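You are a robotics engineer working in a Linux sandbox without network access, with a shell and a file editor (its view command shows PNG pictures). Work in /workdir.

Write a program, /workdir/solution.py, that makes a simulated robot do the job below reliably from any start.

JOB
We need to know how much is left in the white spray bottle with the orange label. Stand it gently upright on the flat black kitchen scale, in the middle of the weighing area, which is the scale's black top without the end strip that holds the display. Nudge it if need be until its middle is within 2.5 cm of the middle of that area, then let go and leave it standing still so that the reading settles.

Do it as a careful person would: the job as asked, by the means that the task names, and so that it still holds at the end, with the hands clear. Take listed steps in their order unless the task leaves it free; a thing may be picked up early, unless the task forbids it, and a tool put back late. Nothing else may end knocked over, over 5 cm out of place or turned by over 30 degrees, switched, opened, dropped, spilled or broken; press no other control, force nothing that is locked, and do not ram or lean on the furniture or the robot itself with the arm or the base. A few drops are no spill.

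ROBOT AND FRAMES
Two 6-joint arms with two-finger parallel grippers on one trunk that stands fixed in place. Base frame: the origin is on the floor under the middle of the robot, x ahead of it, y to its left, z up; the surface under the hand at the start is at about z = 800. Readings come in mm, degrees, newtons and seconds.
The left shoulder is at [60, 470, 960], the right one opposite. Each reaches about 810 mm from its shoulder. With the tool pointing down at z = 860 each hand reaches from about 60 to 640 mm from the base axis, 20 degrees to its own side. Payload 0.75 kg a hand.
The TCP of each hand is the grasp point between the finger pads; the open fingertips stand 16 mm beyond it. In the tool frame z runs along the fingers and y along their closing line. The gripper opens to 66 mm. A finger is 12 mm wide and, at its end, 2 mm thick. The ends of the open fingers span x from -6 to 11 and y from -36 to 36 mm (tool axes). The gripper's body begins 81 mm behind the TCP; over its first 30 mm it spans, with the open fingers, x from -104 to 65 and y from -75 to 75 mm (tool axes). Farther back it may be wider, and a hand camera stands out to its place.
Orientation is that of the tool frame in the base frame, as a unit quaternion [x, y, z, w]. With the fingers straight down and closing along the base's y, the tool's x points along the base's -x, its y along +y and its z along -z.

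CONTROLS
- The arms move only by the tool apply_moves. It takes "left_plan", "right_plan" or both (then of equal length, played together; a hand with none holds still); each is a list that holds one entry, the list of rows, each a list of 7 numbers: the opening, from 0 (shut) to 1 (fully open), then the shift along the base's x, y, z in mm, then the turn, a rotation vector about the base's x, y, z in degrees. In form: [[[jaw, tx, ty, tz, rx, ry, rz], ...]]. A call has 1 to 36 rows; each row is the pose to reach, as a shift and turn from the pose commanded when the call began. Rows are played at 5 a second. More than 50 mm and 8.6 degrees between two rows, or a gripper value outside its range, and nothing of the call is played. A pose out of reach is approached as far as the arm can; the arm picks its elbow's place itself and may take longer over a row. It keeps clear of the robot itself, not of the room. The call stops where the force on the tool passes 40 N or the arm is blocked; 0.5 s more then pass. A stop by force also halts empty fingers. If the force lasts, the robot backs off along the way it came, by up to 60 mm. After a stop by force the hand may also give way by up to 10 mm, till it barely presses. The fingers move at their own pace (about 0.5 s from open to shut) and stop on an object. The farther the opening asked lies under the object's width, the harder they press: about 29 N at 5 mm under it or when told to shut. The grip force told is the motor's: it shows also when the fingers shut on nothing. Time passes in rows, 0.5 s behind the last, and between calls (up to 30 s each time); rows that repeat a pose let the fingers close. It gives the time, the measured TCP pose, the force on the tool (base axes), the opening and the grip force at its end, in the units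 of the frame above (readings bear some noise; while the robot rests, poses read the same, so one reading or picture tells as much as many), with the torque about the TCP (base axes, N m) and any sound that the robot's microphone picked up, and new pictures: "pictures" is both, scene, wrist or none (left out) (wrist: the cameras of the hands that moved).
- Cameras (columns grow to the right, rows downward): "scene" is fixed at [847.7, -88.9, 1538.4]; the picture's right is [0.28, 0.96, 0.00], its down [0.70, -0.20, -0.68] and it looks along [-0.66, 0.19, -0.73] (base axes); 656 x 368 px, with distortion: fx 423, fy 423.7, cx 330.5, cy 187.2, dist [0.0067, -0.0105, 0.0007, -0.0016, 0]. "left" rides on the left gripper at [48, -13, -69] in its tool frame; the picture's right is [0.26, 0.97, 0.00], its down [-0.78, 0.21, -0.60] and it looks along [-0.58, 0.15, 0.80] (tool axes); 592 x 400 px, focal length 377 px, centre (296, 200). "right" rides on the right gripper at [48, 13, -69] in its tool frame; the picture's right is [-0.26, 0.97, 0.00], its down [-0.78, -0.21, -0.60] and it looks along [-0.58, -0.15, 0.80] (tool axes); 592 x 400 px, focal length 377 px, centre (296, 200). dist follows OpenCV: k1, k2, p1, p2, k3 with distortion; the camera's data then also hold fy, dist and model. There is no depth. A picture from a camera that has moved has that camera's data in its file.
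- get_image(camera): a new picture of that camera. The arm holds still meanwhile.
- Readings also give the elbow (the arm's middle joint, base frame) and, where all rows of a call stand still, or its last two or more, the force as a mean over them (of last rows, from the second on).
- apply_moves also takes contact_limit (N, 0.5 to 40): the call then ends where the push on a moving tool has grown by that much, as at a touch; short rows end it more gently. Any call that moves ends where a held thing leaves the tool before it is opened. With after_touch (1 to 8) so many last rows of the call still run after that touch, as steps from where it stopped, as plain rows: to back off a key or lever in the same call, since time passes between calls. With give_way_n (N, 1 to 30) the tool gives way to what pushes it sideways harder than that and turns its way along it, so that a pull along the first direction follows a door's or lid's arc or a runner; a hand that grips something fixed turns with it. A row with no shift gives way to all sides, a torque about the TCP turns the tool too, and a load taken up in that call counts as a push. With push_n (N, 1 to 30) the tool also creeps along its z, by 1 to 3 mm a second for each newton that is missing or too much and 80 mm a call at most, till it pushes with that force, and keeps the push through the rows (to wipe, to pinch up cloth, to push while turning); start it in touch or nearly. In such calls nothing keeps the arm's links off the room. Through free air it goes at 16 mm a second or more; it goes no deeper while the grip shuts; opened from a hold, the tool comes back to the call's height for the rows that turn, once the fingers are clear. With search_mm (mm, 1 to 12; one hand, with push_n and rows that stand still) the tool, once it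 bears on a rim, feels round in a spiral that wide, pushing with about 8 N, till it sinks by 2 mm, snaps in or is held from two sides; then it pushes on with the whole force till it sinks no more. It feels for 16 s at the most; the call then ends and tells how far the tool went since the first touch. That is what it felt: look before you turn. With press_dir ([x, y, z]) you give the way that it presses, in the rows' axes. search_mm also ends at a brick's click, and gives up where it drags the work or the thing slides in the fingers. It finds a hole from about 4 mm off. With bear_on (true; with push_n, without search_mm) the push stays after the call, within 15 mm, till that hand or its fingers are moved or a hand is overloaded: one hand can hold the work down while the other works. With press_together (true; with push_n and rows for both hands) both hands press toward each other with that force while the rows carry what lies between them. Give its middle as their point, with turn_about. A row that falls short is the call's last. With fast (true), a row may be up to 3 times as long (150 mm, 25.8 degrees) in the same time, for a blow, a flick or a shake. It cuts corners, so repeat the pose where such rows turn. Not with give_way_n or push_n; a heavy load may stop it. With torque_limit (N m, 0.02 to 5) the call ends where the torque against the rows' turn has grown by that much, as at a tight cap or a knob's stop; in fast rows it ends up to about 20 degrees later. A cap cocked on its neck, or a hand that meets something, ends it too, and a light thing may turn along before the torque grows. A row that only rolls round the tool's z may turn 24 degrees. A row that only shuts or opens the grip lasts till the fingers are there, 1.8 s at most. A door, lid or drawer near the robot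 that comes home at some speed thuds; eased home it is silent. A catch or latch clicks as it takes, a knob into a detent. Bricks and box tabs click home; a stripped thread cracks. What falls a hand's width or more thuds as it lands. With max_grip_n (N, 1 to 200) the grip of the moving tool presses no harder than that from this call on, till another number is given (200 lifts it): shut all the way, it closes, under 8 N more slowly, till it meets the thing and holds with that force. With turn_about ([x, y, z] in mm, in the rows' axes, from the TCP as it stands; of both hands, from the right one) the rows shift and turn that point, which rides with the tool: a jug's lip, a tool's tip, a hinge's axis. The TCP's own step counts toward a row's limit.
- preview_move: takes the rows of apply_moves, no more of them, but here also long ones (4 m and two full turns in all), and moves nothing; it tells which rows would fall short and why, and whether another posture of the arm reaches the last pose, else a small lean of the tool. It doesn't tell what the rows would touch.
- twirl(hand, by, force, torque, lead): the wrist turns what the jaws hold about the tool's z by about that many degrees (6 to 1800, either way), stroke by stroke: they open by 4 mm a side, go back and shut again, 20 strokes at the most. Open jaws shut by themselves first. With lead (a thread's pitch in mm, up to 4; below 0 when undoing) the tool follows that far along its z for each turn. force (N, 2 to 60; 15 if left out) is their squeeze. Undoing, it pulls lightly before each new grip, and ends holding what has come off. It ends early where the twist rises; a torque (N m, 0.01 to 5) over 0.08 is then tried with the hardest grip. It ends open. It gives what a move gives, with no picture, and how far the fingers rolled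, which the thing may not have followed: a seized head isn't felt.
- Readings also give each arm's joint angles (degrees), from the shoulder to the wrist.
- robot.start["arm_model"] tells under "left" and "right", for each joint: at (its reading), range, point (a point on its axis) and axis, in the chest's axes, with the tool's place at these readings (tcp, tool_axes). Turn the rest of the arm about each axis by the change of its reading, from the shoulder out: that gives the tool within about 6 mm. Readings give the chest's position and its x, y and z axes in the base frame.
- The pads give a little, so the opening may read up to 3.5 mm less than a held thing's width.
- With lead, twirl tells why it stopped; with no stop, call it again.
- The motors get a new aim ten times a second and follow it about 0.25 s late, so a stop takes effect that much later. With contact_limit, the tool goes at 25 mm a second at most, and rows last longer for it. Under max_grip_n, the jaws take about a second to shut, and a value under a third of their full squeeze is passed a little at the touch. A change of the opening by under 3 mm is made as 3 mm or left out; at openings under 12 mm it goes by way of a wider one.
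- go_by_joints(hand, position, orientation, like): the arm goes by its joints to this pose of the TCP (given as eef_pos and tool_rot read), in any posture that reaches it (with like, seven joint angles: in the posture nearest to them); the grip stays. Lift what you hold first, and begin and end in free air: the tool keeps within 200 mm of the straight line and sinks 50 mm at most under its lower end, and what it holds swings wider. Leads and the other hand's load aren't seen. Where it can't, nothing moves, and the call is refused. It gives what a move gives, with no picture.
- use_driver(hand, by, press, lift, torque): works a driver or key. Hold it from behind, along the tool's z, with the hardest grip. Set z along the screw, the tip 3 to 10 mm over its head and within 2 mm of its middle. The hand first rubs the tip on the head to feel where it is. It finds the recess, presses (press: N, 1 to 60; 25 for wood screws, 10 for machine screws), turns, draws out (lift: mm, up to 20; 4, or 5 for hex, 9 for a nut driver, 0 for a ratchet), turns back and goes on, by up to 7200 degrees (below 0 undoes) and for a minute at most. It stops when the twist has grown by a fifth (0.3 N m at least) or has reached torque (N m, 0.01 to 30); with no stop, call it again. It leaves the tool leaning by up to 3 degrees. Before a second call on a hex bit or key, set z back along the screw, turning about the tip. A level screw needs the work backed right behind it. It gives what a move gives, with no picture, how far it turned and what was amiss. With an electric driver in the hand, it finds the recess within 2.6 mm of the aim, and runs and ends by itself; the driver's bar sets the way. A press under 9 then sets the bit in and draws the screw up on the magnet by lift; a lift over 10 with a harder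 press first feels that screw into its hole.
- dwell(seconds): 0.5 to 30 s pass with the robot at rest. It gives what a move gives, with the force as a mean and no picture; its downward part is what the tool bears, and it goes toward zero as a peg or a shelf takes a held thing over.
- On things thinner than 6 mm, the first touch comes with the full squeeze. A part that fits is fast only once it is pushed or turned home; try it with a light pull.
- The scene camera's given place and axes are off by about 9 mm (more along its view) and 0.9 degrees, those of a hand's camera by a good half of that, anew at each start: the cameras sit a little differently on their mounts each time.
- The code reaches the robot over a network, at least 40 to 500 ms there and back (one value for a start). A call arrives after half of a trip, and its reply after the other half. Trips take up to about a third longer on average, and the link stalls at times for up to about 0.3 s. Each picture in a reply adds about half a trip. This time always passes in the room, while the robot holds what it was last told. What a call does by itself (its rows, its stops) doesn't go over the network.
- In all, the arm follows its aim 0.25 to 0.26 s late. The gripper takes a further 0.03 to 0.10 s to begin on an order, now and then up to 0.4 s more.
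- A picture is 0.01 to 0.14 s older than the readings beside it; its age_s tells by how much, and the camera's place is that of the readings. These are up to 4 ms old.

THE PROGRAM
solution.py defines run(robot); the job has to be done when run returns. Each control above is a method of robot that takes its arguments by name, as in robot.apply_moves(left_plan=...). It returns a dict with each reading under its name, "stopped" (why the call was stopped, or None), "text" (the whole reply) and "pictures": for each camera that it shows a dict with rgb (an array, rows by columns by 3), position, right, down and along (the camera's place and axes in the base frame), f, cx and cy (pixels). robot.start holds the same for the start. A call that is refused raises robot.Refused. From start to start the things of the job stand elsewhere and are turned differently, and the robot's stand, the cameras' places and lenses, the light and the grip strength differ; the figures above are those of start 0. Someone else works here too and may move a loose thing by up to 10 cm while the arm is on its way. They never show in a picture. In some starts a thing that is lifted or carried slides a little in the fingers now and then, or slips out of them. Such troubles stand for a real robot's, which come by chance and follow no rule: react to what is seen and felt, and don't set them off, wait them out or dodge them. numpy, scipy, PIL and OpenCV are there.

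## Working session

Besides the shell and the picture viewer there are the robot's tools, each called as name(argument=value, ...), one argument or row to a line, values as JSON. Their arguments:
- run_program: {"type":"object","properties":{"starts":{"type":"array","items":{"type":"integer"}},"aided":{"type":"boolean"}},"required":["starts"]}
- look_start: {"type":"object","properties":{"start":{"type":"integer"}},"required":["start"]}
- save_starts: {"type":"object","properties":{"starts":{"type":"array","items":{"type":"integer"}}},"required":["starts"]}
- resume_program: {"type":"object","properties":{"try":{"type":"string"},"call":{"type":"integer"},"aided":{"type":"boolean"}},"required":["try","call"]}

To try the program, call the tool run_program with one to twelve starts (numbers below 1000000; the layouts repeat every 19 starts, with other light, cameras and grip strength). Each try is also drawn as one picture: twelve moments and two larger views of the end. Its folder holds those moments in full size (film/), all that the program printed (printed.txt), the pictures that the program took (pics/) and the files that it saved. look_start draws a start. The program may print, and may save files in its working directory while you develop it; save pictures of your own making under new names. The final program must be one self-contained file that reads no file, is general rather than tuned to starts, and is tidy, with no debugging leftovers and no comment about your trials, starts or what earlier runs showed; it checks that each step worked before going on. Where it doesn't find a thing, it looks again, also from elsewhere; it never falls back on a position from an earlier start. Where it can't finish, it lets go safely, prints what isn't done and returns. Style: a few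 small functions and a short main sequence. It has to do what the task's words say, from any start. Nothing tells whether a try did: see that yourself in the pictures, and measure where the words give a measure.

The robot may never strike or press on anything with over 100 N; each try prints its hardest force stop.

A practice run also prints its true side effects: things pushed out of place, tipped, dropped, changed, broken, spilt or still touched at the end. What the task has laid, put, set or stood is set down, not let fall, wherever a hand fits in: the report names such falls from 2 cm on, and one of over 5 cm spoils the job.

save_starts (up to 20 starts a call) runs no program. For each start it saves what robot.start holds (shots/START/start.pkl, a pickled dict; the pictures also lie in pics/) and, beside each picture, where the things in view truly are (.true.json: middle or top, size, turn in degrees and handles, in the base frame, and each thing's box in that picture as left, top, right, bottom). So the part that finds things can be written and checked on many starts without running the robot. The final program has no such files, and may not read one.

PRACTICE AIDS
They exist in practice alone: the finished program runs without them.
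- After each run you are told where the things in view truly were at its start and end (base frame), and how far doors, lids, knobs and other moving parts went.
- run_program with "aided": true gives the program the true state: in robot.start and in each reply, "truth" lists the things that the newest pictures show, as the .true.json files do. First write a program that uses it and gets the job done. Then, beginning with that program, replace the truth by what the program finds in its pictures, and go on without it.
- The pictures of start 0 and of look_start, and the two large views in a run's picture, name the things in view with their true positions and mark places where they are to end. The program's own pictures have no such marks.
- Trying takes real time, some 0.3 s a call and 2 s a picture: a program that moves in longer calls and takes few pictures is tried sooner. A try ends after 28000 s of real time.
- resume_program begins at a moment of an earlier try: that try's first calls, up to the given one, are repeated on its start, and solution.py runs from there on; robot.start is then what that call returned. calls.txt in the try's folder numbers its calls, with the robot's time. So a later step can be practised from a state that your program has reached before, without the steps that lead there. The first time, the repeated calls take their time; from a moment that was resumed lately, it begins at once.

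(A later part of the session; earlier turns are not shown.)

View /workdir/runs/016_start1010/film.png

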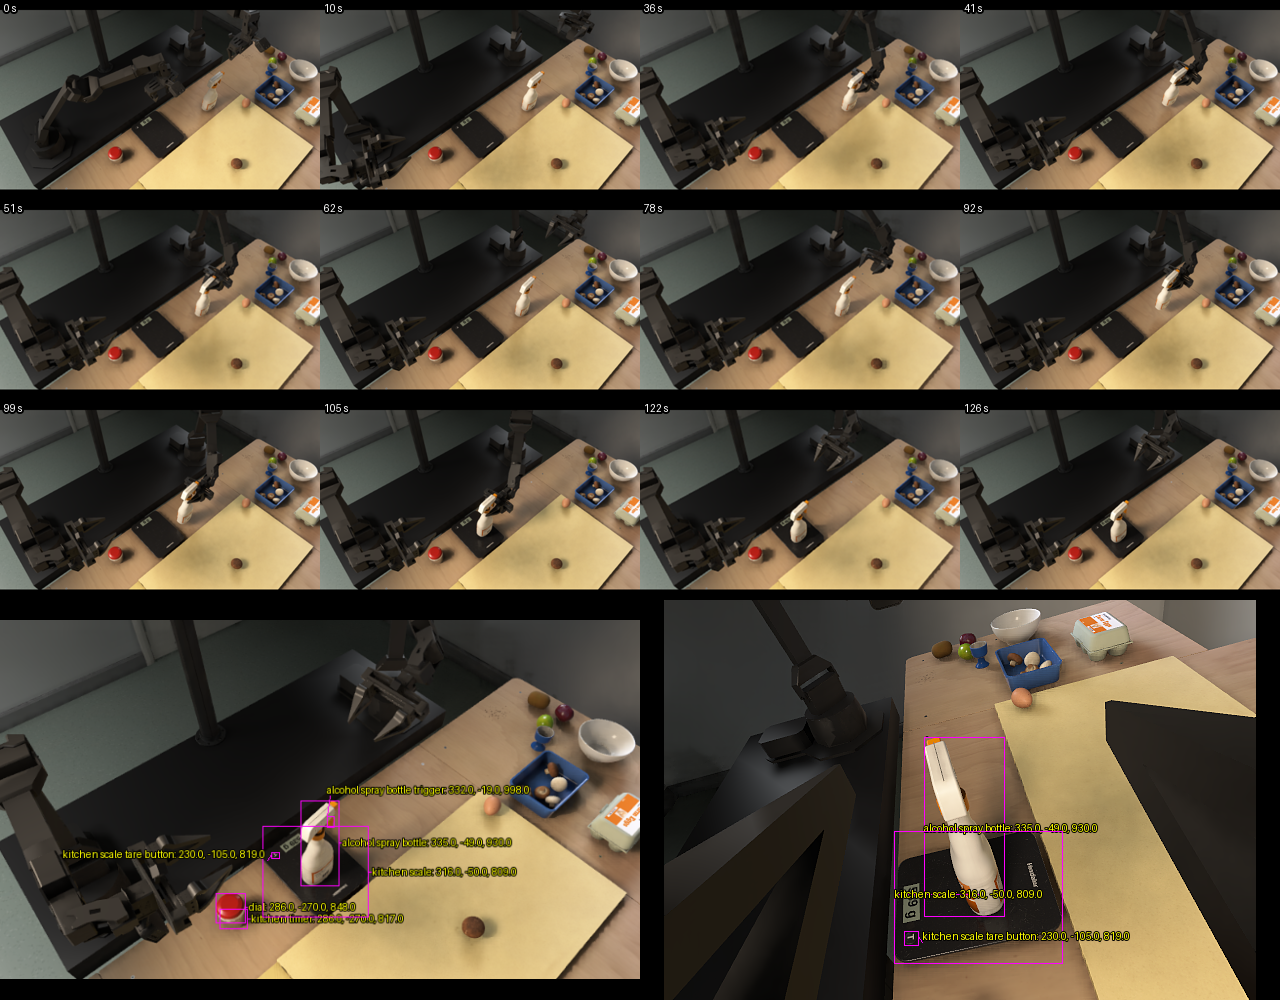

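run_program(
  starts=[1012,1013,1014,1015,1016,1017,1018,1026,52001,52002,52003,52004],
)

```text
start 1012: the program ran to its end; ended at 72 s after 52 calls; force stops 0; side effects: none; picture: runs/017_start1012/film.png
truly, at the start (base frame, mm): alcohol spray bottle middle [407.0, 235.0, 912.0], turned -90.0 degrees; kitchen scale pan top [388.0, -134.0, 818.0], turned -90.0 degrees; alcohol spray bottle trigger middle [407.0, 266.0, 980.0], turned to -0.0 degrees (shut 0.0, open 20.0); kitchen scale middle [370.0, -134.0, 809.0], turned -90.0 degrees; kitchen scale tare button middle [284.0, -189.0, 819.0], slid to -0.0 (shut 0.0, open 2.0); dial middle [340.0, -354.0, 848.0], turned to 0.0 degrees (shut 0.0, open 355.0); kitchen timer middle [340.0, -354.0, 817.0], turned -90.0 degrees; egg middle [549.0, 323.0, 834.0], turned -167.0 degrees; large foam sheet middle [699.0, 13.0, 807.0], turned -90.0 degrees
truly, at the end (base frame, mm): alcohol spray bottle middle [390.0, -126.0, 930.0], turned -86.0 degrees; kitchen scale pan top [388.0, -134.0, 818.0], turned -90.0 degrees; alcohol spray bottle trigger middle [387.0, -95.0, 998.0], turned to -0.0 degrees (shut 0.0, open 20.0); dial middle [340.0, -354.0, 848.0], turned to 0.0 degrees (shut 0.0, open 355.0); kitchen timer middle [340.0, -354.0, 817.0], turned -90.0 degrees; kitchen scale middle [370.0, -134.0, 809.0], turned -90.0 degrees; kitchen scale tare button middle [284.0, -189.0, 819.0], slid to -0.0 (shut 0.0, open 2.0)
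truly, parts that move: alcohol spray bottle trigger turns from 0 (shut) to 20 (open) degrees: -0 at the start, -0 to -0 on the way, -0 at the end; kitchen scale tare button slides from 0 (shut) to 2 (open) mm: -0 at the start, -0 to -0 on the way, -0 at the end; dial turns from 0 (shut) to 355 (open) degrees: 0 at the start, 0 to 0 on the way, 0 at the end
Done: the bottle stands 3 mm off the middle.

start 1013: the program ran to its end; ended at 70 s after 52 calls; force stops 0; side effects: none; picture: runs/017_start1013/film.png
truly, at the start (base frame, mm): alcohol spray bottle middle [258.0, 73.0, 912.0], turned -90.0 degrees; kitchen scale pan top [388.0, -116.0, 818.0], turned -90.0 degrees; alcohol spray bottle trigger middle [258.0, 104.0, 980.0], turned to -0.0 degrees (shut 0.0, open 20.0); kitchen scale tare button middle [284.0, -171.0, 819.0], slid to -0.0 (shut 0.0, open 2.0); kitchen scale middle [370.0, -116.0, 809.0], turned -90.0 degrees; dial middle [340.0, -336.0, 848.0], turned to 0.0 degrees (shut 0.0, open 355.0); kitchen timer middle [340.0, -336.0, 817.0], turned -90.0 degrees
truly, at the end (base frame, mm): alcohol spray bottle middle [388.0, -117.0, 930.0], turned -86.0 degrees; alcohol spray bottle trigger middle [386.0, -87.0, 998.0], turned to -0.0 degrees (shut 0.0, open 20.0); dial middle [340.0, -336.0, 848.0], turned to 0.0 degrees (shut 0.0, open 355.0); kitchen timer middle [340.0, -336.0, 817.0], turned -90.0 degrees; kitchen scale middle [370.0, -116.0, 809.0], turned -90.0 degrees; kitchen scale tare button middle [284.0, -171.0, 819.0], slid to -0.0 (shut 0.0, open 2.0)
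truly, parts that move: alcohol spray bottle trigger turns from 0 (shut) to 20 (open) degrees: -0 at the start, -0 to -0 on the way, -0 at the end; kitchen scale tare button slides from 0 (shut) to 2 (open) mm: -0 at the start, -0 to -0 on the way, -0 at the end; dial turns from 0 (shut) to 355 (open) degrees: 0 at the start, 0 to 0 on the way, 0 at the end
Done: the bottle stands 6 mm off the middle.

start 1014: the program ran to its end; ended at 81 s after 58 calls; force stops 0; side effects: none; picture: runs/017_start1014/film.png
truly, at the start (base frame, mm): alcohol spray bottle middle [517.0, 273.0, 912.0], turned -90.0 degrees; kitchen scale pan top [475.0, -100.0, 818.0], turned -90.0 degrees; kiwi middle [332.0, 824.0, 823.0]; lime middle [405.0, 747.0, 824.0]; plum middle [419.0, 829.0, 824.0]; egg cup middle [440.0, 670.0, 831.0], turned -90.0 degrees; kitchen scale tare button middle [371.0, -155.0, 819.0], slid to -0.0 (shut 0.0, open 2.0); kitchen scale middle [457.0, -100.0, 809.0], turned -90.0 degrees; cereal bowl middle [570.0, 775.0, 834.0], turned -90.0 degrees; dial middle [427.0, -320.0, 848.0], turned to 0.0 degrees (shut 0.0, open 355.0); kitchen timer middle [427.0, -320.0, 817.0], turned -90.0 degrees
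truly, at the end (base frame, mm): alcohol spray bottle middle [476.0, -99.0, 930.0], turned -78.0 degrees; alcohol spray bottle trigger middle [470.0, -69.0, 998.0], turned to -0.0 degrees (shut 0.0, open 20.0); dial middle [427.0, -320.0, 848.0], turned to 0.0 degrees (shut 0.0, open 355.0); kitchen timer middle [427.0, -320.0, 817.0], turned -90.0 degrees; kitchen scale middle [457.0, -100.0, 809.0], turned -90.0 degrees; kitchen scale tare button middle [371.0, -155.0, 819.0], slid to -0.0 (shut 0.0, open 2.0)
truly, parts that move: kitchen scale tare button slides from 0 (shut) to 2 (open) mm: -0 at the start, -0 to -0 on the way, -0 at the end; dial turns from 0 (shut) to 355 (open) degrees: 0 at the start, 0 to 0 on the way, 0 at the end; alcohol spray bottle trigger turns from 0 (shut) to 20 (open) degrees: -0 at the start, -0 to -0 on the way, -0 at the end; egg box lid turns from 0 (shut) to 150 (open) degrees: -0 at the start, -0 to -0 on the way, -0 at the end
Done: the bottle stands 4 mm off the middle.

start 1015: the program ran to its end; ended at 92 s after 52 calls; force stops 0; side effects: none; picture: runs/017_start1015/film.png
truly, at the start (base frame, mm): alcohol spray bottle middle [395.0, 228.0, 912.0], turned -90.0 degrees; kitchen scale pan top [515.0, -100.0, 818.0], turned -90.0 degrees; alcohol spray bottle trigger middle [395.0, 259.0, 980.0], turned to -0.0 degrees (shut 0.0, open 20.0); kitchen scale tare button middle [411.0, -155.0, 819.0], slid to -0.0 (shut 0.0, open 2.0); kitchen scale middle [497.0, -100.0, 809.0], turned -90.0 degrees; dial middle [467.0, -320.0, 848.0], turned to 0.0 degrees (shut 0.0, open 355.0); kitchen timer middle [467.0, -320.0, 817.0], turned -90.0 degrees
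truly, at the end (base frame, mm): alcohol spray bottle middle [515.0, -99.0, 930.0], turned -75.0 degrees; kitchen scale pan top [515.0, -100.0, 818.0], turned -90.0 degrees; alcohol spray bottle trigger middle [507.0, -69.0, 998.0], turned to -0.0 degrees (shut 0.0, open 20.0); dial middle [467.0, -320.0, 848.0], turned to 0.0 degrees (shut 0.0, open 355.0); kitchen timer middle [467.0, -320.0, 817.0], turned -90.0 degrees; kitchen scale middle [497.0, -100.0, 809.0], turned -90.0 degrees; kitchen scale tare button middle [411.0, -155.0, 819.0], slid to -0.0 (shut 0.0, open 2.0)
truly, parts that move: alcohol spray bottle trigger turns from 0 (shut) to 20 (open) degrees: -0 at the start, -0 to -0 on the way, -0 at the end; kitchen scale tare button slides from 0 (shut) to 2 (open) mm: -0 at the start, -0 to -0 on the way, -0 at the end; dial turns from 0 (shut) to 355 (open) degrees: 0 at the start, 0 to 0 on the way, 0 at the end
Done: the bottle stands 3 mm off the middle.

start 1016: the program ran to its end; ended at 81 s after 47 calls; force stops 0; side effects: none; picture: runs/017_start1016/film.png
truly, at the start (base frame, mm): alcohol spray bottle middle [411.0, 121.0, 912.0], turned -90.0 degrees; kitchen scale pan top [353.0, -100.0, 818.0], turned -90.0 degrees; kitchen scale tare button middle [249.0, -155.0, 819.0], slid to -0.0 (shut 0.0, open 2.0); kitchen scale middle [335.0, -100.0, 809.0], turned -90.0 degrees; dial middle [305.0, -320.0, 848.0], turned to 0.0 degrees (shut 0.0, open 355.0); lime middle [405.0, 747.0, 824.0]; kiwi middle [332.0, 824.0, 823.0]; egg cup middle [440.0, 670.0, 831.0], turned -90.0 degrees; kitchen timer middle [305.0, -320.0, 817.0], turned -90.0 degrees; plum middle [419.0, 829.0, 824.0]; alcohol spray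 bottle trigger middle [411.0, 152.0, 980.0], turned to -0.0 degrees (shut 0.0, open 20.0); cereal bowl middle [570.0, 775.0, 834.0], turned -90.0 degrees; small brown mushroom middle [543.0, 598.0, 820.0], turned 109.0 degrees; white mushroom middle [585.0, 570.0, 819.0], turned 10.0 degrees; mushroom punnet middle [565.0, 535.0, 825.0], turned -90.0 degrees; small brown mushroom middle [570.0, 510.0, 820.0], turned 42.0 degrees
truly, at the end (base frame, mm): alcohol spray bottle middle [354.0, -99.0, 930.0], turned -90.0 degrees; alcohol spray bottle trigger middle [354.0, -68.0, 998.0], turned to -0.0 degrees (shut 0.0, open 20.0); dial middle [305.0, -320.0, 848.0], turned to 0.0 degrees (shut 0.0, open 355.0); kitchen scale middle [335.0, -100.0, 809.0], turned -90.0 degrees; kitchen timer middle [305.0, -320.0, 817.0], turned -90.0 degrees; kitchen scale tare button middle [249.0, -155.0, 819.0], slid to -0.0 (shut 0.0, open 2.0)
truly, parts that move: kitchen scale tare button slides from 0 (shut) to 2 (open) mm: -0 at the start, -0 to -0 on the way, -0 at the end; dial turns from 0 (shut) to 355 (open) degrees: 0 at the start, 0 to 0 on the way, 0 at the end; alcohol spray bottle trigger turns from 0 (shut) to 20 (open) degrees: -0 at the start, -0 to -0 on the way, -0 at the end
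Done: the bottle stands 5 mm off the middle.

start 1017: the program ran to its end; ended at 72 s after 53 calls; force stops 0; side effects: none; picture: runs/017_start1017/film.png
truly, at the start (base frame, mm): alcohol spray bottle middle [473.0, 285.0, 912.0], turned -90.0 degrees; kitchen scale pan top [438.0, -47.0, 818.0], turned -90.0 degrees; kitchen scale tare button middle [334.0, -102.0, 819.0], slid to -0.0 (shut 0.0, open 2.0); kitchen scale middle [420.0, -47.0, 809.0], turned -90.0 degrees; alcohol spray bottle trigger middle [473.0, 316.0, 980.0], turned to -0.0 degrees (shut 0.0, open 20.0); dial middle [390.0, -267.0, 848.0], turned to 0.0 degrees (shut 0.0, open 355.0); kitchen timer middle [390.0, -267.0, 817.0], turned -90.0 degrees
truly, at the end (base frame, mm): alcohol spray bottle middle [438.0, -40.0, 930.0], turned -76.0 degrees; alcohol spray bottle trigger middle [430.0, -10.0, 998.0], turned to -0.0 degrees (shut 0.0, open 20.0); dial middle [390.0, -267.0, 848.0], turned to 0.0 degrees (shut 0.0, open 355.0); kitchen timer middle [390.0, -267.0, 817.0], turned -90.0 degrees; kitchen scale middle [420.0, -47.0, 809.0], turned -90.0 degrees; kitchen scale tare button middle [334.0, -102.0, 819.0], slid to -0.0 (shut 0.0, open 2.0)
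truly, parts that move: kitchen scale tare button slides from 0 (shut) to 2 (open) mm: -0 at the start, -0 to -0 on the way, -0 at the end; alcohol spray bottle trigger turns from 0 (shut) to 20 (open) degrees: -0 at the start, -0 to -0 on the way, -0 at the end; dial turns from 0 (shut) to 355 (open) degrees: 0 at the start, 0 to 0 on the way, 0 at the end
Done: the bottle stands 4 mm off the middle.

start 1018: the program ran to its end; ended at 83 s after 48 calls; force stops 0; side effects: none; picture: runs/017_start1018/film.png
truly, at the start (base frame, mm): alcohol spray bottle middle [385.0, 116.0, 912.0], turned -90.0 degrees; kitchen scale pan top [388.0, -89.0, 818.0], turned -90.0 degrees; alcohol spray bottle trigger middle [385.0, 147.0, 980.0], turned to -0.0 degrees (shut 0.0, open 20.0); kitchen scale tare button middle [284.0, -144.0, 819.0], slid to -0.0 (shut 0.0, open 2.0); kitchen scale middle [370.0, -89.0, 809.0], turned -90.0 degrees; dial middle [340.0, -309.0, 848.0], turned to 0.0 degrees (shut 0.0, open 355.0); kitchen timer middle [340.0, -309.0, 817.0], turned -90.0 degrees; egg middle [549.0, 369.0, 834.0], turned -167.0 degrees; large foam sheet middle [699.0, 59.0, 807.0], turned -90.0 degrees
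truly, at the end (base frame, mm): alcohol spray bottle middle [391.0, -88.0, 930.0], turned -79.0 degrees; alcohol spray bottle trigger middle [385.0, -58.0, 998.0], turned to -0.0 degrees (shut 0.0, open 20.0); dial middle [340.0, -309.0, 848.0], turned to 0.0 degrees (shut 0.0, open 355.0); kitchen timer middle [340.0, -309.0, 817.0], turned -90.0 degrees; kitchen scale middle [370.0, -89.0, 809.0], turned -90.0 degrees; kitchen scale tare button middle [284.0, -144.0, 819.0], slid to -0.0 (shut 0.0, open 2.0)
truly, parts that move: alcohol spray bottle trigger turns from 0 (shut) to 20 (open) degrees: -0 at the start, -0 to -0 on the way, -0 at the end; kitchen scale tare button slides from 0 (shut) to 2 (open) mm: -0 at the start, -0 to -0 on the way, -0 at the end; dial turns from 0 (shut) to 355 (open) degrees: 0 at the start, 0 to 0 on the way, 0 at the end
Done: the bottle stands 6 mm off the middle.

start 1026: the program ran to its end; ended at 81 s after 51 calls; force stops 0; side effects: none; picture: runs/017_start1026/film.png
truly, at the start (base frame, mm): alcohol spray bottle middle [330.0, 220.0, 912.0], turned -90.0 degrees; kitchen scale pan top [422.0, -100.0, 818.0], turned -90.0 degrees; alcohol spray bottle trigger middle [330.0, 251.0, 980.0], turned to -0.0 degrees (shut 0.0, open 20.0); kitchen scale tare button middle [318.0, -155.0, 819.0], slid to -0.0 (shut 0.0, open 2.0); kitchen scale middle [404.0, -100.0, 809.0], turned -90.0 degrees; dial middle [374.0, -320.0, 848.0], turned to 0.0 degrees (shut 0.0, open 355.0); kitchen timer middle [374.0, -320.0, 817.0], turned -90.0 degrees; egg middle [582.0, 357.0, 834.0], turned -167.0 degrees
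truly, at the end (base frame, mm): alcohol spray bottle middle [421.0, -99.0, 930.0], turned -81.0 degrees; alcohol spray bottle trigger middle [416.0, -69.0, 998.0], turned to -0.0 degrees (shut 0.0, open 20.0); dial middle [374.0, -320.0, 848.0], turned to 0.0 degrees (shut 0.0, open 355.0); kitchen timer middle [374.0, -320.0, 817.0], turned -90.0 degrees; kitchen scale middle [404.0, -100.0, 809.0], turned -90.0 degrees; kitchen scale tare button middle [318.0, -155.0, 819.0], slid to -0.0 (shut 0.0, open 2.0)
truly, parts that move: alcohol spray bottle trigger turns from 0 (shut) to 20 (open) degrees: -0 at the start, -0 to -0 on the way, -0 at the end; kitchen scale tare button slides from 0 (shut) to 2 (open) mm: -0 at the start, -0 to -0 on the way, -0 at the end; dial turns from 0 (shut) to 355 (open) degrees: 0 at the start, 0 to 0 on the way, 0 at the end
Done: the bottle stands 3 mm off the middle.

start 52001: the program ran to its end; ended at 67 s after 46 calls; force stops 0; side effects: none; picture: runs/017_start52001/film.png
truly, at the start (base frame, mm): alcohol spray bottle middle [321.0, -19.0, 912.0], turned -90.0 degrees; kitchen scale pan top [388.0, -199.0, 818.0], turned -90.0 degrees; alcohol spray bottle trigger middle [321.0, 12.0, 980.0], turned to -0.0 degrees (shut 0.0, open 20.0); kitchen scale middle [370.0, -199.0, 809.0], turned -90.0 degrees; kitchen scale tare button middle [284.0, -254.0, 819.0], slid to -0.0 (shut 0.0, open 2.0); dial middle [340.0, -419.0, 848.0], turned to 0.0 degrees (shut 0.0, open 355.0); kitchen timer middle [340.0, -419.0, 817.0], turned -90.0 degrees; large foam sheet middle [699.0, -52.0, 807.0], turned -90.0 degrees; brown mushroom middle [725.0, -46.0, 833.0], turned -90.0 degrees
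truly, at the end (base frame, mm): alcohol spray bottle middle [387.0, -188.0, 930.0], turned -89.0 degrees; alcohol spray bottle trigger middle [386.0, -158.0, 998.0], turned to -0.0 degrees (shut 0.0, open 20.0); dial middle [340.0, -419.0, 848.0], turned to 0.0 degrees (shut 0.0, open 355.0); kitchen timer middle [340.0, -419.0, 817.0], turned -90.0 degrees; kitchen scale middle [370.0, -199.0, 809.0], turned -90.0 degrees; kitchen scale tare button middle [284.0, -254.0, 819.0], slid to -0.0 (shut 0.0, open 2.0)
truly, parts that move: alcohol spray bottle trigger turns from 0 (shut) to 20 (open) degrees: -0 at the start, -0 to -0 on the way, -0 at the end; kitchen scale tare button slides from 0 (shut) to 2 (open) mm: -0 at the start, -0 to -0 on the way, -0 at the end; dial turns from 0 (shut) to 355 (open) degrees: 0 at the start, 0 to 0 on the way, 0 at the end
Done: the bottle stands 5 mm off the middle.

start 52002: the program ran to its end; ended at 90 s after 53 calls; force stops 0; side effects: none; picture: runs/017_start52002/film.png
truly, at the start (base frame, mm): alcohol spray bottle middle [344.0, 281.0, 912.0], turned -90.0 degrees; kitchen scale pan top [388.0, -44.0, 818.0], turned -90.0 degrees; alcohol spray bottle trigger middle [344.0, 312.0, 980.0], turned to -0.0 degrees (shut 0.0, open 20.0); kitchen scale tare button middle [284.0, -99.0, 819.0], slid to -0.0 (shut 0.0, open 2.0); kitchen scale middle [370.0, -44.0, 809.0], turned -90.0 degrees; dial middle [340.0, -264.0, 848.0], turned to 0.0 degrees (shut 0.0, open 355.0); kitchen timer middle [340.0, -264.0, 817.0], turned -90.0 degrees; egg middle [549.0, 413.0, 834.0], turned -167.0 degrees
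truly, at the end (base frame, mm): alcohol spray bottle middle [386.0, -44.0, 930.0], turned -80.0 degrees; alcohol spray bottle trigger middle [381.0, -14.0, 998.0], turned to -0.0 degrees (shut 0.0, open 20.0); dial middle [340.0, -264.0, 848.0], turned to 0.0 degrees (shut 0.0, open 355.0); kitchen timer middle [340.0, -264.0, 817.0], turned -90.0 degrees; kitchen scale middle [370.0, -44.0, 809.0], turned -90.0 degrees; kitchen scale tare button middle [284.0, -99.0, 819.0], slid to -0.0 (shut 0.0, open 2.0)
truly, parts that move: alcohol spray bottle trigger turns from 0 (shut) to 20 (open) degrees: -0 at the start, -0 to -0 on the way, -0 at the end; kitchen scale tare button slides from 0 (shut) to 2 (open) mm: -0 at the start, -0 to -0 on the way, -0 at the end; dial turns from 0 (shut) to 355 (open) degrees: 0 at the start, 0 to 0 on the way, 0 at the end
Done: the bottle stands 6 mm off the middle.

start 52003: the program ran to its end; ended at 76 s after 53 calls; force stops 0; side effects: none; picture: runs/017_start52003/film.png
truly, at the start (base frame, mm): alcohol spray bottle middle [330.0, 220.0, 912.0], turned -90.0 degrees; kitchen scale pan top [422.0, -100.0, 818.0], turned -90.0 degrees; alcohol spray bottle trigger middle [330.0, 251.0, 980.0], turned to -0.0 degrees (shut 0.0, open 20.0); kitchen scale tare button middle [318.0, -155.0, 819.0], slid to -0.0 (shut 0.0, open 2.0); kitchen scale middle [404.0, -100.0, 809.0], turned -90.0 degrees; dial middle [374.0, -320.0, 848.0], turned to 0.0 degrees (shut 0.0, open 355.0); kitchen timer middle [374.0, -320.0, 817.0], turned -90.0 degrees
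truly, at the end (base frame, mm): alcohol spray bottle middle [423.0, -99.0, 930.0], turned -80.0 degrees; kitchen scale pan top [422.0, -100.0, 818.0], turned -90.0 degrees; alcohol spray bottle trigger middle [418.0, -69.0, 998.0], turned to -0.0 degrees (shut 0.0, open 20.0); dial middle [374.0, -320.0, 848.0], turned to 0.0 degrees (shut 0.0, open 355.0); kitchen timer middle [374.0, -320.0, 817.0], turned -90.0 degrees; kitchen scale middle [404.0, -100.0, 809.0], turned -90.0 degrees; kitchen scale tare button middle [318.0, -155.0, 819.0], slid to -0.0 (shut 0.0, open 2.0)
truly, parts that move: alcohol spray bottle trigger turns from 0 (shut) to 20 (open) degrees: -0 at the start, -0 to -0 on the way, -0 at the end; kitchen scale tare button slides from 0 (shut) to 2 (open) mm: -0 at the start, -0 to -0 on the way, -0 at the end; dial turns from 0 (shut) to 355 (open) degrees: 0 at the start, 0 to 0 on the way, 0 at the end
Done: the bottle stands 6 mm off the middle.

start 52004: the program ran to its end; ended at 69 s after 47 calls; force stops 0; side effects: none; picture: runs/017_start52004/film.png
truly, at the start (base frame, mm): alcohol spray bottle middle [426.0, 182.0, 912.0], turned -90.0 degrees; kitchen scale pan top [480.0, -50.0, 818.0], turned -90.0 degrees; alcohol spray bottle trigger middle [426.0, 213.0, 980.0], turned to -0.0 degrees (shut 0.0, open 20.0); kitchen scale tare button middle [376.0, -105.0, 819.0], slid to -0.0 (shut 0.0, open 2.0); dial middle [432.0, -270.0, 848.0], turned to 0.0 degrees (shut 0.0, open 355.0); kitchen scale middle [462.0, -50.0, 809.0], turned -90.0 degrees; kitchen timer middle [432.0, -270.0, 817.0], turned -90.0 degrees
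truly, at the end (base frame, mm): alcohol spray bottle middle [478.0, -51.0, 930.0], turned -80.0 degrees; kitchen scale pan top [480.0, -50.0, 818.0], turned -90.0 degrees; alcohol spray bottle trigger middle [472.0, -20.0, 998.0], turned to -0.0 degrees (shut 0.0, open 20.0); dial middle [432.0, -270.0, 848.0], turned to 0.0 degrees (shut 0.0, open 355.0); kitchen timer middle [432.0, -270.0, 817.0], turned -90.0 degrees; kitchen scale middle [462.0, -50.0, 809.0], turned -90.0 degrees; kitchen scale tare button middle [376.0, -105.0, 819.0], slid to -0.0 (shut 0.0, open 2.0)
truly, parts that move: alcohol spray bottle trigger turns from 0 (shut) to 20 (open) degrees: -0 at the start, -0 to -0 on the way, -0 at the end; kitchen scale tare button slides from 0 (shut) to 2 (open) mm: -0 at the start, -0 to -0 on the way, -0 at the end; dial turns from 0 (shut) to 355 (open) degrees: 0 at the start, 0 to 0 on the way, 0 at the end
Done: the bottle stands 5 mm off the middle.
```

run_program(
  starts=[310001,310002,310003,310004,310005,310006,310007,310008,310009,310010,310011,310012],
)

```text
start 310001: the program ran to its end; ended at 77 s after 48 calls; force stops 0; side effects: none; picture: runs/018_start310001/film.png
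truly, at the start (base frame, mm): alcohol spray bottle middle [420.0, 85.0, 912.0], turned -90.0 degrees; kitchen scale pan top [509.0, -100.0, 818.0], turned -90.0 degrees; kiwi middle [382.0, 824.0, 823.0]; lime middle [455.0, 747.0, 824.0]; kitchen scale tare button middle [405.0, -155.0, 819.0], slid to -0.0 (shut 0.0, open 2.0); egg cup middle [490.0, 670.0, 831.0], turned -90.0 degrees; plum middle [469.0, 829.0, 824.0]; dial middle [461.0, -320.0, 848.0], turned to 0.0 degrees (shut 0.0, open 355.0); alcohol spray bottle trigger middle [420.0, 116.0, 980.0], turned to -0.0 degrees (shut 0.0, open 20.0); kitchen scale middle [491.0, -100.0, 809.0], turned -90.0 degrees; kitchen timer middle [461.0, -320.0, 817.0], turned -90.0 degrees; cereal bowl middle [620.0, 775.0, 834.0], turned -90.0 degrees
truly, at the end (base frame, mm): alcohol spray bottle middle [510.0, -97.0, 930.0], turned -79.0 degrees; alcohol spray bottle trigger middle [504.0, -67.0, 998.0], turned to -0.0 degrees (shut 0.0, open 20.0); dial middle [461.0, -320.0, 848.0], turned to 0.0 degrees (shut 0.0, open 355.0); kitchen timer middle [461.0, -320.0, 817.0], turned -90.0 degrees; kitchen scale middle [491.0, -100.0, 809.0], turned -90.0 degrees; kitchen scale tare button middle [405.0, -155.0, 819.0], slid to -0.0 (shut 0.0, open 2.0)
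truly, parts that move: kitchen scale tare button slides from 0 (shut) to 2 (open) mm: -0 at the start, -0 to -0 on the way, -0 at the end; dial turns from 0 (shut) to 355 (open) degrees: 0 at the start, 0 to 0 on the way, 0 at the end; alcohol spray bottle trigger turns from 0 (shut) to 20 (open) degrees: -0 at the start, -0 to -0 on the way, -0 at the end
Done: the bottle stands 2 mm off the middle.

start 310002: the simulator could not run this start; take another

start 310003: the program ran to its end; ended at 67 s after 54 calls; force stops 0; side effects: none; picture: runs/018_start310003/film.png
truly, at the start (base frame, mm): alcohol spray bottle middle [344.0, 281.0, 912.0], turned -90.0 degrees; kitchen scale pan top [388.0, -44.0, 818.0], turned -90.0 degrees; alcohol spray bottle trigger middle [344.0, 312.0, 980.0], turned to -0.0 degrees (shut 0.0, open 20.0); kitchen scale tare button middle [284.0, -99.0, 819.0], slid to -0.0 (shut 0.0, open 2.0); kitchen scale middle [370.0, -44.0, 809.0], turned -90.0 degrees; egg middle [549.0, 413.0, 834.0], turned -167.0 degrees; dial middle [340.0, -264.0, 848.0], turned to 0.0 degrees (shut 0.0, open 355.0); kitchen timer middle [340.0, -264.0, 817.0], turned -90.0 degrees; small brown mushroom middle [575.0, 530.0, 821.0], turned -50.0 degrees; small brown mushroom middle [605.0, 566.0, 820.0], turned 42.0 degrees; egg cup middle [440.0, 670.0, 831.0], turned -90.0 degrees; mushroom punnet middle [600.0, 591.0, 825.0], turned -90.0 degrees; white mushroom middle [642.0, 561.0, 818.0], turned -132.0 degrees; white mushroom middle [620.0, 626.0, 819.0], turned 10.0 degrees
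truly, at the end (base frame, mm): alcohol spray bottle middle [389.0, -43.0, 930.0], turned -81.0 degrees; kitchen scale pan top [388.0, -44.0, 818.0], turned -90.0 degrees; alcohol spray bottle trigger middle [383.0, -13.0, 998.0], turned to -0.0 degrees (shut 0.0, open 20.0); dial middle [340.0, -264.0, 848.0], turned to 0.0 degrees (shut 0.0, open 355.0); kitchen timer middle [340.0, -264.0, 817.0], turned -90.0 degrees; kitchen scale middle [370.0, -44.0, 809.0], turned -90.0 degrees; kitchen scale tare button middle [284.0, -99.0, 819.0], slid to -0.0 (shut 0.0, open 2.0)
truly, parts that move: alcohol spray bottle trigger turns from 0 (shut) to 20 (open) degrees: -0 at the start, -0 to -0 on the way, -0 at the end; kitchen scale tare button slides from 0 (shut) to 2 (open) mm: -0 at the start, -0 to -0 on the way, -0 at the end; dial turns from 0 (shut) to 355 (open) degrees: 0 at the start, 0 to 0 on the way, 0 at the end
Done: the bottle stands 4 mm off the middle.

start 310004: the program ran to its end; ended at 67 s after 53 calls; force stops 0; side effects: none; picture: runs/018_start310004/film.png
truly, at the start (base frame, mm): alcohol spray bottle middle [330.0, 220.0, 912.0], turned -90.0 degrees; kitchen scale pan top [422.0, -100.0, 818.0], turned -90.0 degrees; alcohol spray bottle trigger middle [330.0, 251.0, 980.0], turned to -0.0 degrees (shut 0.0, open 20.0); kitchen scale tare button middle [318.0, -155.0, 819.0], slid to -0.0 (shut 0.0, open 2.0); kitchen scale middle [404.0, -100.0, 809.0], turned -90.0 degrees; dial middle [374.0, -320.0, 848.0], turned to 0.0 degrees (shut 0.0, open 355.0); kitchen timer middle [374.0, -320.0, 817.0], turned -90.0 degrees; egg middle [582.0, 357.0, 834.0], turned -167.0 degrees
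truly, at the end (base frame, mm): alcohol spray bottle middle [420.0, -101.0, 930.0], turned -79.0 degrees; kitchen scale pan top [422.0, -100.0, 818.0], turned -90.0 degrees; alcohol spray bottle trigger middle [414.0, -71.0, 998.0], turned to -0.0 degrees (shut 0.0, open 20.0); dial middle [374.0, -320.0, 848.0], turned to 0.0 degrees (shut 0.0, open 355.0); kitchen timer middle [374.0, -320.0, 817.0], turned -90.0 degrees; kitchen scale middle [404.0, -100.0, 809.0], turned -90.0 degrees; kitchen scale tare button middle [318.0, -155.0, 819.0], slid to -0.0 (shut 0.0, open 2.0)
truly, parts that move: alcohol spray bottle trigger turns from 0 (shut) to 20 (open) degrees: -0 at the start, -0 to -0 on the way, -0 at the end; kitchen scale tare button slides from 0 (shut) to 2 (open) mm: -0 at the start, -0 to -0 on the way, -0 at the end; dial turns from 0 (shut) to 355 (open) degrees: 0 at the start, 0 to 0 on the way, 0 at the end
Done: the bottle stands 6 mm off the middle.

start 310005: the program ran to its end; ended at 72 s after 47 calls; force stops 0; side effects: none; picture: runs/018_start310005/film.png
truly, at the start (base frame, mm): alcohol spray bottle middle [426.0, 182.0, 912.0], turned -90.0 degrees; kitchen scale pan top [480.0, -50.0, 818.0], turned -90.0 degrees; alcohol spray bottle trigger middle [426.0, 213.0, 980.0], turned to -0.0 degrees (shut 0.0, open 20.0); kitchen scale tare button middle [376.0, -105.0, 819.0], slid to -0.0 (shut 0.0, open 2.0); kitchen scale middle [462.0, -50.0, 809.0], turned -90.0 degrees; dial middle [432.0, -270.0, 848.0], turned to 0.0 degrees (shut 0.0, open 355.0); kitchen timer middle [432.0, -270.0, 817.0], turned -90.0 degrees
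truly, at the end (base frame, mm): alcohol spray bottle middle [481.0, -49.0, 930.0], turned -79.0 degrees; kitchen scale pan top [480.0, -50.0, 818.0], turned -90.0 degrees; alcohol spray bottle trigger middle [475.0, -19.0, 998.0], turned to -0.0 degrees (shut 0.0, open 20.0); dial middle [432.0, -270.0, 848.0], turned to 0.0 degrees (shut 0.0, open 355.0); kitchen timer middle [432.0, -270.0, 817.0], turned -90.0 degrees; kitchen scale middle [462.0, -50.0, 809.0], turned -90.0 degrees; kitchen scale tare button middle [376.0, -105.0, 819.0], slid to -0.0 (shut 0.0, open 2.0)
truly, parts that move: alcohol spray bottle trigger turns from 0 (shut) to 20 (open) degrees: -0 at the start, -0 to -0 on the way, -0 at the end; kitchen scale tare button slides from 0 (shut) to 2 (open) mm: -0 at the start, -0 to -0 on the way, -0 at the end; dial turns from 0 (shut) to 355 (open) degrees: 0 at the start, 0 to 0 on the way, 0 at the end
Done: the bottle stands 4 mm off the middle.

start 310006: the program ran to its end; ended at 74 s after 54 calls; force stops 0; side effects: none; picture: runs/018_start310006/film.png
truly, at the start (base frame, mm): alcohol spray bottle middle [358.0, 243.0, 912.0], turned -90.0 degrees; kitchen scale pan top [492.0, -50.0, 818.0], turned -90.0 degrees; alcohol spray bottle trigger middle [358.0, 274.0, 980.0], turned to -0.0 degrees (shut 0.0, open 20.0); kitchen scale tare button middle [388.0, -105.0, 819.0], slid to -0.0 (shut 0.0, open 2.0); kitchen scale middle [474.0, -50.0, 809.0], turned -90.0 degrees; dial middle [444.0, -270.0, 848.0], turned to 0.0 degrees (shut 0.0, open 355.0); kitchen timer middle [444.0, -270.0, 817.0], turned -90.0 degrees; egg middle [653.0, 407.0, 834.0], turned -167.0 degrees
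truly, at the end (base frame, mm): alcohol spray bottle middle [493.0, -50.0, 930.0], turned -77.0 degrees; alcohol spray bottle trigger middle [486.0, -20.0, 998.0], turned to -0.0 degrees (shut 0.0, open 20.0); dial middle [444.0, -270.0, 848.0], turned to 0.0 degrees (shut 0.0, open 355.0); kitchen timer middle [444.0, -270.0, 817.0], turned -90.0 degrees; kitchen scale middle [474.0, -50.0, 809.0], turned -90.0 degrees; kitchen scale tare button middle [388.0, -105.0, 819.0], slid to -0.0 (shut 0.0, open 2.0)
truly, parts that move: alcohol spray bottle trigger turns from 0 (shut) to 20 (open) degrees: -0 at the start, -0 to -0 on the way, -0 at the end; kitchen scale tare button slides from 0 (shut) to 2 (open) mm: -0 at the start, -0 to -0 on the way, -0 at the end; dial turns from 0 (shut) to 355 (open) degrees: 0 at the start, 0 to 0 on the way, 0 at the end
Done: the bottle stands 5 mm off the middle.

start 310007: the program ran to its end; ended at 78 s after 52 calls; force stops 0; side effects: none; picture: runs/018_start310007/film.png
truly, at the start (base frame, mm): alcohol spray bottle middle [364.0, 275.0, 912.0], turned -90.0 degrees; kitchen scale pan top [334.0, -50.0, 818.0], turned -90.0 degrees; alcohol spray bottle trigger middle [364.0, 306.0, 980.0], turned to -0.0 degrees (shut 0.0, open 20.0); kitchen scale middle [316.0, -50.0, 809.0], turned -90.0 degrees; kitchen scale tare button middle [230.0, -105.0, 819.0], slid to -0.0 (shut 0.0, open 2.0); dial middle [286.0, -270.0, 848.0], turned to 0.0 degrees (shut 0.0, open 355.0); kitchen timer middle [286.0, -270.0, 817.0], turned -90.0 degrees; egg middle [495.0, 407.0, 834.0], turned -167.0 degrees; large foam sheet middle [645.0, 97.0, 807.0], turned -90.0 degrees; brown mushroom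 middle [671.0, 103.0, 833.0], turned -90.0 degrees
truly, at the end (base frame, mm): alcohol spray bottle middle [333.0, -47.0, 930.0], turned -87.0 degrees; kitchen scale pan top [334.0, -50.0, 818.0], turned -90.0 degrees; alcohol spray bottle trigger middle [331.0, -16.0, 998.0], turned to -0.0 degrees (shut 0.0, open 20.0); dial middle [286.0, -270.0, 848.0], turned to 0.0 degrees (shut 0.0, open 355.0); kitchen scale middle [316.0, -50.0, 809.0], turned -90.0 degrees; kitchen timer middle [286.0, -270.0, 817.0], turned -90.0 degrees; kitchen scale tare button middle [230.0, -105.0, 819.0], slid to -0.0 (shut 0.0, open 2.0)
truly, parts that move: alcohol spray bottle trigger turns from 0 (shut) to 20 (open) degrees: -0 at the start, -0 to -0 on the way, -0 at the end; kitchen scale tare button slides from 0 (shut) to 2 (open) mm: -0 at the start, -0 to -0 on the way, -0 at the end; dial turns from 0 (shut) to 355 (open) degrees: 0 at the start, 0 to 0 on the way, 0 at the end
Done: the bottle stands 2 mm off the middle.

start 310008: the program ran to its end; ended at 64 s after 48 calls; force stops 0; side effects: none; picture: runs/018_start310008/film.png
truly, at the start (base frame, mm): alcohol spray bottle middle [294.0, 16.0, 912.0], turned -90.0 degrees; kitchen scale pan top [431.0, -150.0, 818.0], turned -90.0 degrees; alcohol spray bottle trigger middle [294.0, 47.0, 980.0], turned to -0.0 degrees (shut 0.0, open 20.0); kitchen scale tare button middle [327.0, -205.0, 819.0], slid to -0.0 (shut 0.0, open 2.0); dial middle [383.0, -370.0, 848.0], turned to 0.0 degrees (shut 0.0, open 355.0); kitchen scale middle [413.0, -150.0, 809.0], turned -90.0 degrees; kitchen timer middle [383.0, -370.0, 817.0], turned -90.0 degrees
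truly, at the end (base frame, mm): alcohol spray bottle middle [431.0, -147.0, 930.0], turned -86.0 degrees; kitchen scale pan top [431.0, -150.0, 818.0], turned -90.0 degrees; alcohol spray bottle trigger middle [428.0, -116.0, 998.0], turned to -0.0 degrees (shut 0.0, open 20.0); dial middle [383.0, -370.0, 848.0], turned to 0.0 degrees (shut 0.0, open 355.0); kitchen timer middle [383.0, -370.0, 817.0], turned -90.0 degrees; kitchen scale middle [413.0, -150.0, 809.0], turned -90.0 degrees; kitchen scale tare button middle [327.0, -205.0, 819.0], slid to -0.0 (shut 0.0, open 2.0)
truly, parts that move: alcohol spray bottle trigger turns from 0 (shut) to 20 (open) degrees: -0 at the start, -0 to -0 on the way, -0 at the end; kitchen scale tare button slides from 0 (shut) to 2 (open) mm: -0 at the start, -0 to -0 on the way, -0 at the end; dial turns from 0 (shut) to 355 (open) degrees: 0 at the start, 0 to 0 on the way, 0 at the end
Done: the bottle stands 2 mm off the middle.

start 310009: the program ran to its end; ended at 80 s after 52 calls; force stops 0; side effects: none; picture: runs/018_start310009/film.png
truly, at the start (base frame, mm): alcohol spray bottle middle [407.0, 235.0, 912.0], turned -90.0 degrees; kitchen scale pan top [388.0, -134.0, 818.0], turned -90.0 degrees; alcohol spray bottle trigger middle [407.0, 266.0, 980.0], turned to -0.0 degrees (shut 0.0, open 20.0); kitchen scale middle [370.0, -134.0, 809.0], turned -90.0 degrees; kitchen scale tare button middle [284.0, -189.0, 819.0], slid to -0.0 (shut 0.0, open 2.0); dial middle [340.0, -354.0, 848.0], turned to 0.0 degrees (shut 0.0, open 355.0); kitchen timer middle [340.0, -354.0, 817.0], turned -90.0 degrees; egg middle [549.0, 323.0, 834.0], turned -167.0 degrees; large foam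 sheet middle [699.0, 13.0, 807.0], turned -90.0 degrees; brown mushroom middle [725.0, 19.0, 833.0], turned -90.0 degrees
truly, at the end (base frame, mm): alcohol spray bottle middle [389.0, -128.0, 930.0], turned -88.0 degrees; alcohol spray bottle trigger middle [388.0, -97.0, 998.0], turned to -0.0 degrees (shut 0.0, open 20.0); dial middle [340.0, -354.0, 848.0], turned to 0.0 degrees (shut 0.0, open 355.0); kitchen timer middle [340.0, -354.0, 817.0], turned -90.0 degrees; kitchen scale middle [370.0, -134.0, 809.0], turned -90.0 degrees; kitchen scale tare button middle [284.0, -189.0, 819.0], slid to -0.0 (shut 0.0, open 2.0)
truly, parts that move: alcohol spray bottle trigger turns from 0 (shut) to 20 (open) degrees: -0 at the start, -0 to -0 on the way, -0 at the end; kitchen scale tare button slides from 0 (shut) to 2 (open) mm: -0 at the start, -0 to -0 on the way, -0 at the end; dial turns from 0 (shut) to 355 (open) degrees: 0 at the start, 0 to 0 on the way, 0 at the end
Done: the bottle stands 3 mm off the middle.

start 310010: the program ran to its end; ended at 76 s after 48 calls; force stops 0; side effects: none; picture: runs/018_start310010/film.png
truly, at the start (base frame, mm): alcohol spray bottle middle [258.0, 73.0, 912.0], turned -90.0 degrees; kitchen scale pan top [388.0, -116.0, 818.0], turned -90.0 degrees; alcohol spray bottle trigger middle [258.0, 104.0, 980.0], turned to -0.0 degrees (shut 0.0, open 20.0); dial middle [340.0, -336.0, 848.0], turned to 0.0 degrees (shut 0.0, open 355.0); kitchen timer middle [340.0, -336.0, 817.0], turned -90.0 degrees; kitchen scale tare button middle [284.0, -171.0, 819.0], slid to -0.0 (shut 0.0, open 2.0); kitchen scale middle [370.0, -116.0, 809.0], turned -90.0 degrees; egg middle [549.0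, 341.0, 834.0], turned -167.0 degrees; large foam sheet middle [699.0, 31.0, 807.0], turned -90.0 degrees
truly, at the end (base frame, mm): alcohol spray bottle middle [390.0, -114.0, 930.0], turned -87.0 degrees; kitchen scale pan top [388.0, -116.0, 818.0], turned -90.0 degrees; alcohol spray bottle trigger middle [388.0, -83.0, 998.0], turned to -0.0 degrees (shut 0.0, open 20.0); dial middle [340.0, -336.0, 848.0], turned to 0.0 degrees (shut 0.0, open 355.0); kitchen timer middle [340.0, -336.0, 817.0], turned -90.0 degrees; kitchen scale middle [370.0, -116.0, 809.0], turned -90.0 degrees; kitchen scale tare button middle [284.0, -171.0, 819.0], slid to -0.0 (shut 0.0, open 2.0)
truly, parts that move: alcohol spray bottle trigger turns from 0 (shut) to 20 (open) degrees: -0 at the start, -0 to -0 on the way, -0 at the end; dial turns from 0 (shut) to 355 (open) degrees: 0 at the start, 0 to 0 on the way, 0 at the end; kitchen scale tare button slides from 0 (shut) to 2 (open) mm: -0 at the start, -0 to -0 on the way, -0 at the end
Done: the bottle stands 4 mm off the middle.

start 310011: the program ran to its end; ended at 75 s after 58 calls; force stops 0; side effects: none; picture: runs/018_start310011/film.png
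truly, at the start (base frame, mm): alcohol spray bottle middle [517.0, 273.0, 912.0], turned -90.0 degrees; kitchen scale pan top [475.0, -100.0, 818.0], turned -90.0 degrees; kiwi middle [332.0, 824.0, 823.0]; lime middle [405.0, 747.0, 824.0]; kitchen scale tare button middle [371.0, -155.0, 819.0], slid to -0.0 (shut 0.0, open 2.0); plum middle [419.0, 829.0, 824.0]; egg cup middle [440.0, 670.0, 831.0], turned -90.0 degrees; kitchen scale middle [457.0, -100.0, 809.0], turned -90.0 degrees; dial middle [427.0, -320.0, 848.0], turned to 0.0 degrees (shut 0.0, open 355.0); cereal bowl middle [570.0, 775.0, 834.0], turned -90.0 degrees; kitchen timer middle [427.0, -320.0, 817.0], turned -90.0 degrees
truly, at the end (base frame, mm): alcohol spray bottle middle [479.0, -98.0, 930.0], turned -65.0 degrees; kitchen scale pan top [475.0, -100.0, 818.0], turned -90.0 degrees; alcohol spray bottle trigger middle [466.0, -71.0, 998.0], turned to -0.0 degrees (shut 0.0, open 20.0); dial middle [427.0, -320.0, 848.0], turned to 0.0 degrees (shut 0.0, open 355.0); kitchen timer middle [427.0, -320.0, 817.0], turned -90.0 degrees; kitchen scale middle [457.0, -100.0, 809.0], turned -90.0 degrees; kitchen scale tare button middle [371.0, -155.0, 819.0], slid to -0.0 (shut 0.0, open 2.0)
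truly, parts that move: kitchen scale tare button slides from 0 (shut) to 2 (open) mm: -0 at the start, -0 to -0 on the way, -0 at the end; dial turns from 0 (shut) to 355 (open) degrees: 0 at the start, 0 to 0 on the way, 0 at the end; alcohol spray bottle trigger turns from 0 (shut) to 20 (open) degrees: -0 at the start, -0 to -0 on the way, -0 at the end; egg box lid turns from 0 (shut) to 150 (open) degrees: -0 at the start, -0 to -0 on the way, -0 at the end
Done: the bottle stands 7 mm off the middle.

start 310012: the program ran to its end; ended at 73 s after 54 calls; force stops 0; side effects: none; picture: runs/018_start310012/film.png
truly, at the start (base frame, mm): alcohol spray bottle middle [395.0, 228.0, 912.0], turned -90.0 degrees; kitchen scale pan top [515.0, -100.0, 818.0], turned -90.0 degrees; alcohol spray bottle trigger middle [395.0, 259.0, 980.0], turned to -0.0 degrees (shut 0.0, open 20.0); kitchen scale tare button middle [411.0, -155.0, 819.0], slid to -0.0 (shut 0.0, open 2.0); kitchen scale middle [497.0, -100.0, 809.0], turned -90.0 degrees; dial middle [467.0, -320.0, 848.0], turned to 0.0 degrees (shut 0.0, open 355.0); kitchen timer middle [467.0, -320.0, 817.0], turned -90.0 degrees; egg middle [676.0, 357.0, 834.0], turned -167.0 degrees
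truly, at the end (base frame, mm): alcohol spray bottle middle [517.0, -103.0, 930.0], turned -76.0 degrees; alcohol spray bottle trigger middle [509.0, -73.0, 998.0], turned to -0.0 degrees (shut 0.0, open 20.0); dial middle [467.0, -320.0, 848.0], turned to 0.0 degrees (shut 0.0, open 355.0); kitchen timer middle [467.0, -320.0, 817.0], turned -90.0 degrees; kitchen scale middle [497.0, -100.0, 809.0], turned -90.0 degrees; kitchen scale tare button middle [411.0, -155.0, 819.0], slid to -0.0 (shut 0.0, open 2.0)
truly, parts that move: alcohol spray bottle trigger turns from 0 (shut) to 20 (open) degrees: -0 at the start, -0 to -0 on the way, -0 at the end; kitchen scale tare button slides from 0 (shut) to 2 (open) mm: -0 at the start, -0 to -0 on the way, -0 at the end; dial turns from 0 (shut) to 355 (open) degrees: 0 at the start, 0 to 0 on the way, 0 at the end
Done: the bottle stands 7 mm off the middle.
```

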